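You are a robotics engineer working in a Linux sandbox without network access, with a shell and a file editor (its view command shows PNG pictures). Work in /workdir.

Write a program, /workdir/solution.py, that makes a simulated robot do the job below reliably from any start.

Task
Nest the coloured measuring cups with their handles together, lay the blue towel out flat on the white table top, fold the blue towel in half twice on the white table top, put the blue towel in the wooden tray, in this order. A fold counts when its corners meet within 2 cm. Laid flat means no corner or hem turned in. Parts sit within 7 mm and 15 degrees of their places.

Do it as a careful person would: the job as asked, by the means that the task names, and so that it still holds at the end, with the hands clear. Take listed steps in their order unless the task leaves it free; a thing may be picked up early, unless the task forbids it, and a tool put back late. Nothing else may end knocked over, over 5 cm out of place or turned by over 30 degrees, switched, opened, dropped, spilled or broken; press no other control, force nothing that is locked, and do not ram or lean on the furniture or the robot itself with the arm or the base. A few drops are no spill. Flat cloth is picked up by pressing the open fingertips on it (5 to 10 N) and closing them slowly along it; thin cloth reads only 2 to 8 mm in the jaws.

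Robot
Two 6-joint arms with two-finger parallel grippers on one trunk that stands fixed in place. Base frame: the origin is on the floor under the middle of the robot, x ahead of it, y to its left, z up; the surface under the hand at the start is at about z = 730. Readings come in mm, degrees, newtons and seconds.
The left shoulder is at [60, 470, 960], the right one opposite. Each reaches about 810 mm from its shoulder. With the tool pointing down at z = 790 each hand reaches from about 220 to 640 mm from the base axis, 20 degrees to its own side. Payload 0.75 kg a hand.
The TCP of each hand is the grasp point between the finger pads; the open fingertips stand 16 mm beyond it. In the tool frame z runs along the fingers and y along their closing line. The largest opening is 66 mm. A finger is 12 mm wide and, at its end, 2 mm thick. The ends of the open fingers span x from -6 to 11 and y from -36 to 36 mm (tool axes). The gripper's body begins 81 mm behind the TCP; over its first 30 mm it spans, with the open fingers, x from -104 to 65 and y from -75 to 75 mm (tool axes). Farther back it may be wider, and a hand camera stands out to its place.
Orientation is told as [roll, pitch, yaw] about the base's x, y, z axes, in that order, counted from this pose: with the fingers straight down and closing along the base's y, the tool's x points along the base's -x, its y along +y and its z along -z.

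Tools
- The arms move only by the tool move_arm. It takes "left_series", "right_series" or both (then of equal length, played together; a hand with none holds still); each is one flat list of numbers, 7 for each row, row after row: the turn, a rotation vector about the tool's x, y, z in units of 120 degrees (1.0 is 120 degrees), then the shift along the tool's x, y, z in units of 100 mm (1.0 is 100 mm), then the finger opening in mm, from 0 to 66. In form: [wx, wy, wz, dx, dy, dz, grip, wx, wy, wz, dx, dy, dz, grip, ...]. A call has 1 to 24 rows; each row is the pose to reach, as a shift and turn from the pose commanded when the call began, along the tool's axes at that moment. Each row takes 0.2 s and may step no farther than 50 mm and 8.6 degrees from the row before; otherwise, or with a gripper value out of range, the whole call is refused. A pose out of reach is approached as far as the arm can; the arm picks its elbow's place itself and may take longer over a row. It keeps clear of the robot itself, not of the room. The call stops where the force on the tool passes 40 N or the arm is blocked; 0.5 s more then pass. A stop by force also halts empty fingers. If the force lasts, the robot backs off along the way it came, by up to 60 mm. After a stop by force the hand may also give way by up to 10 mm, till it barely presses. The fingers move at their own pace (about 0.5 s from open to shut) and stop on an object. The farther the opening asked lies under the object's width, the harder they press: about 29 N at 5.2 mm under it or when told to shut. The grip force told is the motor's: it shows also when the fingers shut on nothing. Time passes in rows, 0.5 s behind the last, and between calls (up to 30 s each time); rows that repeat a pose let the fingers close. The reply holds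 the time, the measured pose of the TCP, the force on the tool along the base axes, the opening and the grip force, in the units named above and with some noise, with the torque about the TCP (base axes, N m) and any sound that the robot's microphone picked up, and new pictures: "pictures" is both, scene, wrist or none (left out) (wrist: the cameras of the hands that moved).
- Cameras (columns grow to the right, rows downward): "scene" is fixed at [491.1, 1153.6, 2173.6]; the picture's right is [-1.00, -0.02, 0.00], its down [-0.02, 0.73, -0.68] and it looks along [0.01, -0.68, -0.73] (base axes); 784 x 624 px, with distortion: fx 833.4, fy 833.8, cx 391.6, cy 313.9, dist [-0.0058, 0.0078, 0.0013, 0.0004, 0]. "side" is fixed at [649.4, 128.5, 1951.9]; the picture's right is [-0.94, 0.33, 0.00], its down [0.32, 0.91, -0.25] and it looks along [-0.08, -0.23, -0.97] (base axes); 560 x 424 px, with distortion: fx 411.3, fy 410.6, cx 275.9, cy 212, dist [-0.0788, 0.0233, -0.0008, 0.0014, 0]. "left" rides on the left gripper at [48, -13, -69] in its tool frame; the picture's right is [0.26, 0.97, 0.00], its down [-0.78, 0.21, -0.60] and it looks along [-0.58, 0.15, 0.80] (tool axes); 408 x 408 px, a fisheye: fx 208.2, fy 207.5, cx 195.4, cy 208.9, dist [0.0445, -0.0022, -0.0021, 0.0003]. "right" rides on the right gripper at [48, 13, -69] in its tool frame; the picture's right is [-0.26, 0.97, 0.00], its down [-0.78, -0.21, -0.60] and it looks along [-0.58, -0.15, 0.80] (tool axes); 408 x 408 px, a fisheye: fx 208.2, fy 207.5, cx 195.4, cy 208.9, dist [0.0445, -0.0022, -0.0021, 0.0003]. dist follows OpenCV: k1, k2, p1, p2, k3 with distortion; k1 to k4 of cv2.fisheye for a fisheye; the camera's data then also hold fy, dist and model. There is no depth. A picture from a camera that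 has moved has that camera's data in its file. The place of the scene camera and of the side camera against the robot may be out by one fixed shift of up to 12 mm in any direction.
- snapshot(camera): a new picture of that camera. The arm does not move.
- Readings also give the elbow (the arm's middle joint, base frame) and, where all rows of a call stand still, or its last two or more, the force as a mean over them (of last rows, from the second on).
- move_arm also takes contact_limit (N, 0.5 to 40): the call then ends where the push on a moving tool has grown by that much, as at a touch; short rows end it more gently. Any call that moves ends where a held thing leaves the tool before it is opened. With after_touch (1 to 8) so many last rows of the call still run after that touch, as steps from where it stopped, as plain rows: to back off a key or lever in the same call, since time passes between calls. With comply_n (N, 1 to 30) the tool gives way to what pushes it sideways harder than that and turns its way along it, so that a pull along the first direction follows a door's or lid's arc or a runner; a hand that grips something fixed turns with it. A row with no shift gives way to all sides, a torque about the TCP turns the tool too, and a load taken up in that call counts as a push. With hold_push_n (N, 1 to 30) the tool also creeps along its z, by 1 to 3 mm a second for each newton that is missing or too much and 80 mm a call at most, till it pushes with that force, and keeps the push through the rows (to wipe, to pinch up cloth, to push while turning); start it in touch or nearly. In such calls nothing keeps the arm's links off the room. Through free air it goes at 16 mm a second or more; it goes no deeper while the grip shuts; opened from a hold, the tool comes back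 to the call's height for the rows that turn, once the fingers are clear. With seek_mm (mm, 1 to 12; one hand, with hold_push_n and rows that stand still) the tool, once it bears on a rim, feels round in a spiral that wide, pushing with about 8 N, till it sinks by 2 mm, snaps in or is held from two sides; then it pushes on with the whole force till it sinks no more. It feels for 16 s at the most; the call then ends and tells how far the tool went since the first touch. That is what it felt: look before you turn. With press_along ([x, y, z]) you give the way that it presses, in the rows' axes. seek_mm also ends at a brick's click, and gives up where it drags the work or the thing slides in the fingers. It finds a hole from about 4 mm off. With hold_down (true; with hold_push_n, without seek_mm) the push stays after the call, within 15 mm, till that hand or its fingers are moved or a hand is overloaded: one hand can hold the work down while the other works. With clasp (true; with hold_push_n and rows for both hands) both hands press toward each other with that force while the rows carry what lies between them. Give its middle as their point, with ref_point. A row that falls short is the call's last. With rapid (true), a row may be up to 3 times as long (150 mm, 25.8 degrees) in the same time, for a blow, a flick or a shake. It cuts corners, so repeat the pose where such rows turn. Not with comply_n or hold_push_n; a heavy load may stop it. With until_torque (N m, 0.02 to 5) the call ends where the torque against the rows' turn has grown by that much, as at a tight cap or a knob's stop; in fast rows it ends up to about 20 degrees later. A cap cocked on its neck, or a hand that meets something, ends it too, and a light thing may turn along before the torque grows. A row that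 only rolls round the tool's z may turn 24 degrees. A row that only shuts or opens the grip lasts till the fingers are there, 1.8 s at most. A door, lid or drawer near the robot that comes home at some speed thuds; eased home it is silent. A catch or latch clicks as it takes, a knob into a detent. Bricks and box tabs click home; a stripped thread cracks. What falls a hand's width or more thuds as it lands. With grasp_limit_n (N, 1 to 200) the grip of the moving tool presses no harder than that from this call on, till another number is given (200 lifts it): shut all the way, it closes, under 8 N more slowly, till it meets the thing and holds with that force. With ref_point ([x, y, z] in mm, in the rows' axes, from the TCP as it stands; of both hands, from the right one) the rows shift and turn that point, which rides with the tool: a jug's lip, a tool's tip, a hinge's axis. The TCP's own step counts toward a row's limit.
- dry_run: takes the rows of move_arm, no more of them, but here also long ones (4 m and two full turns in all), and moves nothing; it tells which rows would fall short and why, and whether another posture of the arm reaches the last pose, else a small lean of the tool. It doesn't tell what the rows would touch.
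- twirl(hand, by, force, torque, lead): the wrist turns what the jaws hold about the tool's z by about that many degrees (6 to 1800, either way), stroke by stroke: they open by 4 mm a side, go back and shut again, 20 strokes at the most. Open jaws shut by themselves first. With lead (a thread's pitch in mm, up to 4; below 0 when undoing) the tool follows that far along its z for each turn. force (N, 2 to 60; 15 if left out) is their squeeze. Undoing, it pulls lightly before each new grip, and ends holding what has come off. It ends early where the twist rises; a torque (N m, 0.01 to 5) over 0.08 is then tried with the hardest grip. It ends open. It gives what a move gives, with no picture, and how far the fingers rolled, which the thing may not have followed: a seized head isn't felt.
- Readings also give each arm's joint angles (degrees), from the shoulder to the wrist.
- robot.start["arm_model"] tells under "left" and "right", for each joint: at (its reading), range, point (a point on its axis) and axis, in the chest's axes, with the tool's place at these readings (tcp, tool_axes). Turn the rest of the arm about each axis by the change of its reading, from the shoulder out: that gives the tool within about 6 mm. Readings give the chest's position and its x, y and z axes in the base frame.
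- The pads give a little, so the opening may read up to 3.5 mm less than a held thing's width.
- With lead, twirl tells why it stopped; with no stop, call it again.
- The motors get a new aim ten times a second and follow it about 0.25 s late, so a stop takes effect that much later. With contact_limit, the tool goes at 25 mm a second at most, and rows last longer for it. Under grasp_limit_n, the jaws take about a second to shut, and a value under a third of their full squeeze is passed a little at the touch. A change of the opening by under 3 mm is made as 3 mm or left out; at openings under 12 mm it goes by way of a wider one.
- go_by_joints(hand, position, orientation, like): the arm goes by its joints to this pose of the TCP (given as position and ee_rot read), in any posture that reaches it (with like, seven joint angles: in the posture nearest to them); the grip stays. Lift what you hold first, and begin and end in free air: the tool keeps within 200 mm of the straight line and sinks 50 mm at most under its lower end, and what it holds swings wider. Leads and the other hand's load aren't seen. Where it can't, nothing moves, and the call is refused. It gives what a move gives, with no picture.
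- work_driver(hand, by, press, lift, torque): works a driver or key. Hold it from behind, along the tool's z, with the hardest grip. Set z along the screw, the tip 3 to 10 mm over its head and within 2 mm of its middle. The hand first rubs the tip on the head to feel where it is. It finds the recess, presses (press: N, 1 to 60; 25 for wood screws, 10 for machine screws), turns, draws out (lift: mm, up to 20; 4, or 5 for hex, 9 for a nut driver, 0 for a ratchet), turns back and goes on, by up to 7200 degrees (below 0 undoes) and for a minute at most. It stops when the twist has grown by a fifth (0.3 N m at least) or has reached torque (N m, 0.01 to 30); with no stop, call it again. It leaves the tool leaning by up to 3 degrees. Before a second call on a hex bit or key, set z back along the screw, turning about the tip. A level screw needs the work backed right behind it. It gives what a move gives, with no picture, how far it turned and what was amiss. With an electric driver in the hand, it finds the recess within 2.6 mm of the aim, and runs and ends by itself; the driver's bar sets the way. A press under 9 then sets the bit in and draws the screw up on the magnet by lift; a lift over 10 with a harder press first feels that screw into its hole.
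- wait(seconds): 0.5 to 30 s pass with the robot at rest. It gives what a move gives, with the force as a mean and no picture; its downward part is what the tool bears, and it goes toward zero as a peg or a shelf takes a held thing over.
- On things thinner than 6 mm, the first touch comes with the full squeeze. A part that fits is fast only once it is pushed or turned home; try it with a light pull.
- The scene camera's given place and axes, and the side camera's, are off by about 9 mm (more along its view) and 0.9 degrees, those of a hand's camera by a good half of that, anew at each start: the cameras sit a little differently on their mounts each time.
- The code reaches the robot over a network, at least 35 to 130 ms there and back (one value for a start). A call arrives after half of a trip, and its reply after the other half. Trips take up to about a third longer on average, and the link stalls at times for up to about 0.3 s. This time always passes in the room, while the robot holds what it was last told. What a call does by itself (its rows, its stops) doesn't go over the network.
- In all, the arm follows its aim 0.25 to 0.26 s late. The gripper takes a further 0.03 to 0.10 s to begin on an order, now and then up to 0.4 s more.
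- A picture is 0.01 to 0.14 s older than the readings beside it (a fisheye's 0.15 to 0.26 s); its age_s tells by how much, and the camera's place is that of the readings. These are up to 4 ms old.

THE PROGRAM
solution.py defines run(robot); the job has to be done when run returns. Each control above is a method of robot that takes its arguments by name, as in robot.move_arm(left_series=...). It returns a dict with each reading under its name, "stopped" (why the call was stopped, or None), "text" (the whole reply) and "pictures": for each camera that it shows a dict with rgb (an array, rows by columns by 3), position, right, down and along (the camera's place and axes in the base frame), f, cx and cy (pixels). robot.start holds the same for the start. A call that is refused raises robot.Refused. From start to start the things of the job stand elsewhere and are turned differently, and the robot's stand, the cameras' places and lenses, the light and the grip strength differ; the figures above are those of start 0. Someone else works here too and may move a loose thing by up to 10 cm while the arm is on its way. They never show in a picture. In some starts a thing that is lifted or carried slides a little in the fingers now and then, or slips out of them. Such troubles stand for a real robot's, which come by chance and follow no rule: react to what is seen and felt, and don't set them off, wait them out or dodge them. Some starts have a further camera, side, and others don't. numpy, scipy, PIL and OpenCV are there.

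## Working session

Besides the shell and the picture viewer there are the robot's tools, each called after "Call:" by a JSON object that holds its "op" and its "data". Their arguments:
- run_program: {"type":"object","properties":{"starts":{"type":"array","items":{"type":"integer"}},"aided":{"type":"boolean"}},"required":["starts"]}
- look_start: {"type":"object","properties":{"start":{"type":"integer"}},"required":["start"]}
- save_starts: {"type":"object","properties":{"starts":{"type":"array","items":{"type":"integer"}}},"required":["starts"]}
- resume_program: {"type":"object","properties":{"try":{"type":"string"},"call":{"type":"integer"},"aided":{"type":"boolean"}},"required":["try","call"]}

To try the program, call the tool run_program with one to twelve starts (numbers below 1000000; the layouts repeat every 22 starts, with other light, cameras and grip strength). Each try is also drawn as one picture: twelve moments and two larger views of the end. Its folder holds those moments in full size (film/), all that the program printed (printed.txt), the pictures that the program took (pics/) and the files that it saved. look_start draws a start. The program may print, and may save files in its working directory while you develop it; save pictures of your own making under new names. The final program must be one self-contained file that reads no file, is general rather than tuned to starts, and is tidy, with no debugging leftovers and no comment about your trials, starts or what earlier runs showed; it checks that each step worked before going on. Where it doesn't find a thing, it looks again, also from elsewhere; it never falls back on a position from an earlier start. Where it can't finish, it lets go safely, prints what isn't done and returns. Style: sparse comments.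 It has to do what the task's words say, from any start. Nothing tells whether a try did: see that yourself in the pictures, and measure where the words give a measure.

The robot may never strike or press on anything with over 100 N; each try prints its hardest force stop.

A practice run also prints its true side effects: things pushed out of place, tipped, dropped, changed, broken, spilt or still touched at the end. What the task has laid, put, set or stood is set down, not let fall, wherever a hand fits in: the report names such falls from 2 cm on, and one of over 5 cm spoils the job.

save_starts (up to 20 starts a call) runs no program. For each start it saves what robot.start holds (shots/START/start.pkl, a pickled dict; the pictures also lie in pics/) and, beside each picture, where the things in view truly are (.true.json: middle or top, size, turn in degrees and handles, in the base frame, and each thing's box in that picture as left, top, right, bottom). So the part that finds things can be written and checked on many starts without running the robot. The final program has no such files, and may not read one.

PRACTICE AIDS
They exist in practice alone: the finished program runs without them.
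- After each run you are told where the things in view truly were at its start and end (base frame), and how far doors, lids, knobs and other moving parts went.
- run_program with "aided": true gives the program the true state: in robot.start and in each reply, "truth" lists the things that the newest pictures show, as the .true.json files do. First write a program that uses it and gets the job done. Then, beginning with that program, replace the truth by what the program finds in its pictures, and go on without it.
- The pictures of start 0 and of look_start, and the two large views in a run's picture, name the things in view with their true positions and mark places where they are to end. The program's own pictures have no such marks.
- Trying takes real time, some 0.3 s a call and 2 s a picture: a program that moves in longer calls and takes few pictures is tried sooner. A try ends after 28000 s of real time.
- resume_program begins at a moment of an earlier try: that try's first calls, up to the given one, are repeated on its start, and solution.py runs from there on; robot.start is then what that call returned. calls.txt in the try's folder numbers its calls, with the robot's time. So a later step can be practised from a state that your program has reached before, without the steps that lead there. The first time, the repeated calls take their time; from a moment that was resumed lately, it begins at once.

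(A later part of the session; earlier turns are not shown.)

View /workdir/tmp/m.png

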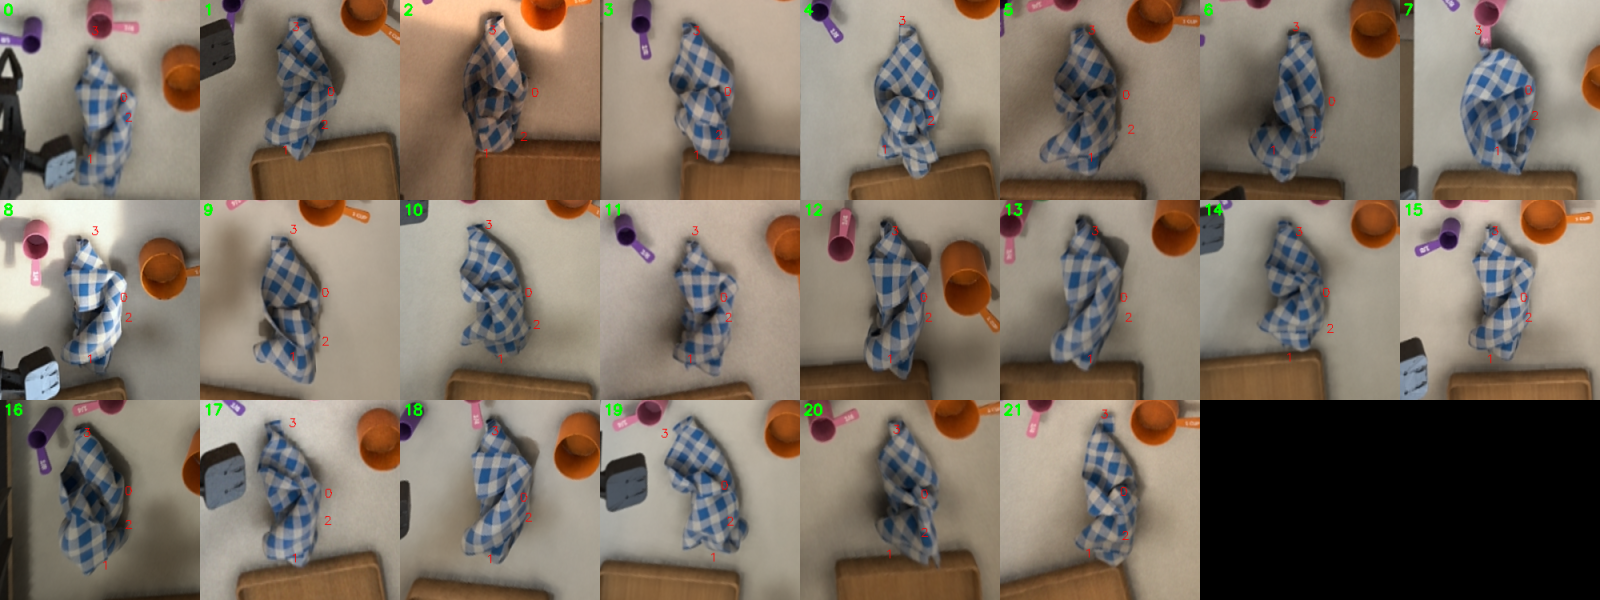

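```bash
cd /workdir; ls; ls src dev tmp runs | head -150; cat src/p1_geom.py src/p2_arm.py
```

```text
build.py
dev
pics
runs
shots
solution.py
src
start0
tmp
dev:
base0.py
cam0.py
cup0.py
devlib.py
e1.py
e10.py
e11.py
e12.py
e13.py
e14.py
e15.py
e16.py
e17.py
e18.py
e19.py
e2.py
e3.py
e4.py
e5.py
e6.py
e7.py
e8.py
e9.py
exp_base.py
kin0.py
lib.py
mont.py

runs:
003_start0
004_start0
004_start1
004_start2
004_start7
005_start0
006_start0
006_start17
006_start3
006_start5
007_start0
007_start17
007_start3
007_start5
008_start0
008_start1
009_start1
009_start6
010_start0
010_start1
011_start0
012_start0
013_start0
014_start0
015_start0
016_start0
017_start0
018_start0
019_start0
020_start0
021_start0
022_start0
023_start0
024_start0
025_start0
026_start0
027_start0
028_start0
029_start0
030_start0
031_start0
032_start0
033_start0
034_start0
035_start0
036_start0
037_start0
038_start0
039_start0
040_start0
041_start0
042_start0
043_start0

src:
p1_geom.py
p2_arm.py
p3_sight.py
p4_cups.py
p6_hands.py

tmp:
an1.py
an2.py
an3.py
c1.py
c2.py
cal1.py
cal2.py
cal3.py
col.py
dry.py
f2.py
f3.py
fake.py
fing.py
fr.py
g1.pkl
g1.py
g2.py
g3.py
hs.py
k1.py
k2.py
lg.py
m.png
ov0.png
ov1.png
ov2.png
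ov3.png
overview.py
rect.py
snaps.py
t1.py
t2.py
t3.py
t4.py
t5.py
vl.py
z.png
z2.png
z3.png
zoom.py
"""Nest the measuring cups, spread the towel, fold it twice and put it in the tray.

Lengths are in mm, angles in degrees, poses are 4x4 matrices in the base frame.
"""
import math
import re

import cv2
import numpy as np
from scipy.ndimage import binary_fill_holes
from scipy.spatial.transform import Rotation

TABLE = 730.0
UP = np.array([0.0, 0.0, 1.0])
DOWN = np.diag([-1.0, 1.0, -1.0])
TIP = 14.5
OPEN = 66.0


class Trouble(Exception):
    """A step did not work out."""


# ---------------------------------------------------------------- geometry

def pose(p=(0, 0, 0), R=None):
    T = np.eye(4)
    T[:3, 3] = p
    if R is not None:
        T[:3, :3] = R
    return T


def turn(vector):
    return cv2.Rodrigues(np.radians(np.asarray(vector, float)))[0]


def turn_of(R):
    return Rotation.from_matrix(R).as_rotvec(degrees=True)


def nudge(x):
    return pose(x[:3], turn(x[3:]))


def inv(T):
    return pose(-T[:3, :3].T @ T[:3, 3], T[:3, :3].T)


def carry(T, points):
    return np.asarray(points, float) @ T[:3, :3].T + T[:3, 3]


def shifted(T, by):
    return pose(by) @ T


def blend(A, B, s):
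    R = A[:3, :3] @ turn(s * turn_of(A[:3, :3].T @ B[:3, :3]))
    return pose(A[:3, 3] + s * (B[:3, 3] - A[:3, 3]), R)


def gap(A, B):
    return norm(A[:3, 3] - B[:3, 3]), norm(turn_of(A[:3, :3].T @ B[:3, :3]))


def norm(v):
    return np.linalg.norm(v, axis=-1)


def unit(v):
    v = np.asarray(v, float)
    return v / (norm(v)[..., None] + 1e-12)


def heading(angle):
    return np.array([math.cos(math.radians(angle)), math.sin(math.radians(angle)), 0.0])


def bearing(v):
    return math.degrees(math.atan2(v[1], v[0]))


def wrap(angle):
    return (angle + 180) % 360 - 180


def at(xy, z):
    return np.array([xy[0], xy[1], z], float)


def hand_pose(p, yaw, lean=0.0, toward=None):
    """Fingers down, camera looking toward yaw; the fingertips lean toward the given bearing."""
    axis = heading((yaw if toward is None else toward) - 90)
    return pose(p, turn(axis * lean) @ turn(UP * yaw) @ DOWN)


def sample(image, uv):
    uv = np.asarray(uv, np.float32)
    return cv2.remap(image, uv[..., 0], uv[..., 1], cv2.INTER_LINEAR)


class View:
    """A picture with its lens and the pose of its camera."""

    def __init__(self, picture):
        self.rgb = np.asarray(picture["rgb"])
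        axes = np.array([picture["right"], picture["down"], picture["along"]], float).T
        self.pose = pose(picture["position"], Rotation.from_matrix(axes).as_matrix())
        self.focal = np.array([picture["f"], picture.get("fy", picture["f"])])
        self.centre = np.array([picture["cx"], picture["cy"]])
        self.dist = np.array(picture.get("dist", [0] * 5), float)
        self.fisheye = picture.get("model") == "fisheye"

    def pixels(self, X):
        """Pixels of points given in the camera's frame."""
        k = self.dist
        if self.fisheye:
            r = np.hypot(X[..., 0], X[..., 1]) + 1e-9
            t = np.minimum(np.arctan2(r, X[..., 2]), 1.6)
            t2 = t * t
            xy = X[..., :2] * (t * (1 + t2 * (k[0] + t2 * (k[1] + t2 * (k[2] + t2 * k[3])))) / r)[..., None]
        else:
            z = np.maximum(X[..., 2], 1e-3)
            x, y = X[..., 0] / z, X[..., 1] / z
            r2 = np.minimum(x * x + y * y, 1.5)
            g = 1 + r2 * (k[0] + r2 * (k[1] + r2 * k[4]))
            xy = np.stack([x * g + 2 * k[2] * x * y + k[3] * (r2 + 2 * x * x),
                           y * g + 2 * k[3] * x * y + k[2] * (r2 + 2 * y * y)], -1)
        return xy * self.focal + self.centre

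    def project(self, points):
        return self.pixels(carry(inv(self.pose), points))

    def rays(self, uv):
        xy = (np.asarray(uv, float).reshape(-1, 2) - self.centre) / self.focal
        if self.fisheye:
            k, seen = self.dist, norm(xy) + 1e-9
            t = seen
            for _ in range(8):
                t = seen / (1 + t**2 * (k[0] + t**2 * (k[1] + t**2 * (k[2] + t**2 * k[3]))))
            d = np.c_[xy * (np.sin(t) / seen)[:, None], np.cos(t)]
        else:
            xy = cv2.undistortPoints(xy[:, None], np.eye(3), self.dist)[:, 0]
            d = unit(np.c_[xy, np.ones(len(xy))])
        return d @ self.pose[:3, :3].T

    def on_plane(self, uv, z):
        d, eye = self.rays(uv), self.pose[:3, 3]
        return eye + d * ((z - eye[2]) / np.minimum(d[:, 2], -1e-3))[:, None]


# ---------------------------------------------------------------- arms

JOINTS = [0, 1, 3, 4, 5, 6]
STIFFNESS = np.array([3700.0, 3700.0, 4500.0, 2000.0, 2000.0, 1000.0])  # N mm per degree


class Arm:
    """Kinematics of one arm. errors holds those of its joint readings, camera mount and base, six each."""

    def __init__(self, name, start):
        model, chest = start["arm_model"][name], np.array(start["chest position"], float).round()
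        self.name = name
        self.zero = np.array(model["at"])[JOINTS]
        self.points = np.array(model["point"])[JOINTS] + chest
        self.axes = unit(np.array(model["axis"])[JOINTS])
        self.limits = np.array(model["range"])[JOINTS]
        self.home = pose(model["tcp"] + chest, Rotation.from_matrix(np.array(model["tool_axes"]).T).as_matrix())
        self.shoulder = self.points[1]
        self.errors = np.zeros(18)
        self.blur = 0.0
        self.read(start)
        self.mount = inv(self.forward(self.q)) @ View(start["pictures"][name]).pose
        self.goal = self.q.copy()
        self.aim = None
        self.way = np.zeros(6)
        self.grip = OPEN

    def forward(self, q, jacobian=False):
        R, t, axes, points = np.eye(3), np.zeros(3), [], []
        for axis, point, angle in zip(self.axes, self.points, q - self.zero):
            axes.append(R @ axis)
            points.append(R @ point + t)
            R = R @ turn(axis * angle)
            t = points[-1] - R @ point
        T = pose(t, R) @ self.home
        if not jacobian:
            return T
        axes = np.array(axes)
        return T, np.vstack([np.radians(np.cross(axes, T[:3, 3] - points).T), axes.T])

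    def miss(self, q, target):
        T, J = self.forward(q, True)
        return np.r_[target[:3, 3] - T[:3, 3], turn_of(target[:3, :3] @ T[:3, :3].T)], J

    def solve(self, target, q=None):
        """Joint readings at which the tool truly has this pose; None if out of reach."""
        q = (self.goal if q is None else q) + self.errors[:6]
        target = inv(self.base(self.errors)) @ target
        for _ in range(40):
            e, J = self.miss(q, target)
            if np.abs(e).max() < 0.01:
                q = q - self.errors[:6]
                return q if self.room(q) > 0 else None
            step = np.linalg.solve(J.T @ J + 1e-3 * np.eye(6), J.T @ e)
            q = q + step * min(1, 15 / np.abs(step).max())
        return None

    def seed(self, target):
        """Joint angles near those of a usual posture for this pose."""
        azimuth = bearing(target[:3, 3] - self.shoulder)
        roll = wrap(bearing(-target[:3, 0]) - azimuth)
        side = np.sign(self.axes[0, 2])
        return np.array([side * azimuth, 30, 80, 0, 70, -side * roll])

    def room(self, q):
        """Least distance to a joint's limit or to the stretched elbow."""
        spare = np.minimum(q - self.limits[:, 0], self.limits[:, 1] - q) - 1
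        return min(spare.min(), q[2] + self.errors[2] - 24)

    def read(self, reply):
        told = np.array(reply[self.name + "_joint angles"])[JOINTS]
        R = Rotation.from_euler("xyz", reply[self.name + "_ee_rot"], degrees=True).as_matrix() @ DOWN
        e, J = self.miss(told, pose(reply[self.name + "_position"], R))
        self.q = told + np.linalg.solve(J.T @ J + 2 * np.eye(6), J.T @ e)
        self.width, self.squeeze = reply[self.name + "_width"], reply[self.name + "_grasp_force"]
        self.force = np.array(reply.get(self.name + "_mean force", reply[self.name + "_ft_force"]))

    def base(self, errors):
        return pose(self.shoulder) @ nudge(errors[12:]) @ pose(-self.shoulder)

    def tool(self, q=None):
        return self.base(self.errors) @ self.forward((self.q if q is None else q) + self.errors[:6])

    def wanted(self):
        return self.tool(self.goal)

    def camera(self, q, errors=None):
        errors = self.errors if errors is None else errors
        return self.base(errors) @ self.forward(q + errors[:6]) @ self.mount @ nudge(errors[6:12])

    def lag(self, q, way):
        """How far each joint stays off its aim when it moves the given way (-1 to 1)."""
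        T = self.forward(q)
        reach = norm((T[:3, 3] - 200 * T[:3, 2] - self.shoulder)[:2])
        rising = np.array([-0.15, 0.35, -0.1, -0.13, -0.25, -0.2])
        falling = np.array([0.15, 0.0052 * reach, 0.85, 0.13, 0.25, 0.2])
        return (rising + falling) / 2 + way * (rising - falling) / 2

    def aims(self, goals, push=0.0):
        """Joint aims that make the soft joints follow these goals, pressing down with push newtons."""
        aims = []
        for q in goals:
            step = q - self.goal
            self.way = np.where(np.abs(step) > 0.02, np.sign(step), self.way)
            self.goal = q
            torque = -push * np.degrees(self.forward(q, True)[1][2])
            aims.append(q - self.lag(q, self.way) + torque / STIFFNESS)
        return aims


class Rig:
    """Moves the arms in the true frame and takes their pictures."""

    def __init__(self, robot):
        self.robot = robot
        self.left, self.right = self.arms = [Arm(name, robot.start) for name in ("left", "right")]
        self.stopped = None

    def note(self, reply):
        for arm in self.arms:
            arm.read(reply)
        self.stopped = reply["stopped"] or ("out of reach" if "out of reach" in reply["text"] else None)

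    def command(self, arm, aim):
        """Goes by the joints; unlike rows, this does not depend on what was commanded before."""
        T = arm.forward(aim)
        angles = Rotation.from_matrix(T[:3, :3] @ DOWN).as_euler("xyz", degrees=True)
        try:
            self.note(self.robot.go_by_joints(hand=arm.name, position=T[:3, 3].tolist(), orientation=angles.tolist(),
                                              like=np.insert(aim, 2, 0).tolist()))
        except self.robot.Refused as refusal:
            self.stopped = str(refusal)
        arm.aim = arm.q.copy() if self.stopped else aim

    def jump(self, arm, q):
        self.command(arm, arm.aims([q])[0])
        self.check_stop([arm])

    def check_stop(self, arms):
        """After a stop the arms are told to stay where they are."""
        reason = self.stopped
        if reason:
            for arm in arms:
                arm.goal, arm.way = arm.q.copy(), np.zeros(6)
                self.command(arm, arm.aims([arm.goal])[0])
            raise Trouble(f"move stopped: {reason}")

    def send(self, aims, grips=None, landed=False):
        """Plays joint aims, given per arm as lists of equal length, with an opening for each.

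        Cloth that buckles between fingers on the table counts as lost now and then; landed plays on through that.
        """
        arms, rows = list(aims), []
        last = {arm: arm.aim for arm in arms}
        for k in range(len(aims[arms[0]])):
            steps = [gap(arm.forward(last[arm]), arm.forward(aims[arm][k])) for arm in arms]
            parts = max(1, *(math.ceil(max(d / 46, a / 8)) for d, a in steps))
            for s in np.arange(1, parts + 1) / parts:
                rows.append({arm: (last[arm] + s * (aims[arm][k] - last[arm]),
                                   grips[arm][k] if grips and arm in grips else arm.grip) for arm in arms})
            last = {arm: aims[arm][k] for arm in arms}
        while rows:
            series, played = {}, 24
            for arm in arms:
                origin, numbers = inv(arm.forward(arm.aim)), []
                for row in rows[:played]:
                    arm.aim, arm.grip = row[arm]
                    T = origin @ arm.forward(arm.aim)
                    numbers += [*turn_of(T[:3, :3]) / 120, *T[:3, 3] / 100, arm.grip]
                series[arm.name + "_series"] = [float(x) for x in numbers]
            self.note(self.robot.move_arm(**series))
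            lost = landed and re.search(r"row (\d+).*left the tool", self.stopped or "")
            if lost:
                played = int(lost[1])
                for arm in arms:
                    self.command(arm, rows[played - 1][arm][0])
            else:
                self.check_stop(arms)
            rows = rows[played:]

    def follow(self, paths, step=35.0, swing=7.0):
        """Takes each arm along straight lines through its list of poses, all arms in step."""
        goals = {arm: [arm.goal] for arm in paths}
        last = {arm: arm.wanted() for arm in paths}
        for targets in zip(*paths.values()):
            targets = dict(zip(paths, targets))
            gaps = [gap(last[arm], T) for arm, T in targets.items()]
            count = max(1, *(math.ceil(max(d / step, a / swing)) for d, a in gaps))
            for arm, T in targets.items():
                for s in np.arange(1, count + 1) / count:
                    q = arm.solve(blend(last[arm], T, s), goals[arm][-1])
                    if q is None:
                        raise Trouble(f"the {arm.name} hand cannot reach {T[:3, 3].round()}")
                    goals[arm].append(q)
            last = targets
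        self.send({arm: arm.aims(qs[1:]) for arm, qs in goals.items()})

    def move(self, arm, *targets, **pace):
        self.follow({arm: targets}, **pace)

    def travel(self, goals):
        """Takes each arm to its joint angles along a straight line in joint space."""
        count = 1
        for arm, q in goals.items():
            poses = [arm.forward(arm.goal + s * (q - arm.goal)) for s in np.linspace(0, 1, 9)]
            d, a = np.max([gap(A, B) for A, B in zip(poses, poses[1:])], 0) * 8
            count = max(count, math.ceil(d / 42), math.ceil(a / 7.5))
        shares = np.arange(1, count + 1) / count
        self.send({arm: arm.aims([arm.goal + s * (q - arm.goal) for s in shares]) for arm, q in goals.items()})

    def lower(self, arm, target, heights, step=4.0):
        """Descends to these heights over target, each stage making up for the sideways error of the last."""
        offset = np.zeros(3)
        for height in heights:
            self.move(arm, shifted(target, UP * height + offset), step=step)
            offset[:2] -= (0.7 * (arm.tool() - target)[:2, 3]).clip(-2, 2)

    def fingers(self, arms, opening, step=OPEN):
        rows = max(1, int(min(abs(arm.grip - opening) for arm in arms) / step))
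        grips = {arm: np.linspace(arm.grip, opening, rows + 1)[1:] for arm in arms}
        self.send({arm: [arm.aim] * rows for arm in arms}, grips)

    def look(self, arm):
        """A picture from the hand at rest, with its camera's true pose."""
        self.note(self.robot.wait(seconds=0.5))
        view = View(self.robot.snapshot(camera=arm.name)["pictures"][arm.name])
        view.arm, view.q = arm, arm.q.copy()
        view.pose = arm.camera(view.q)
        return view
```

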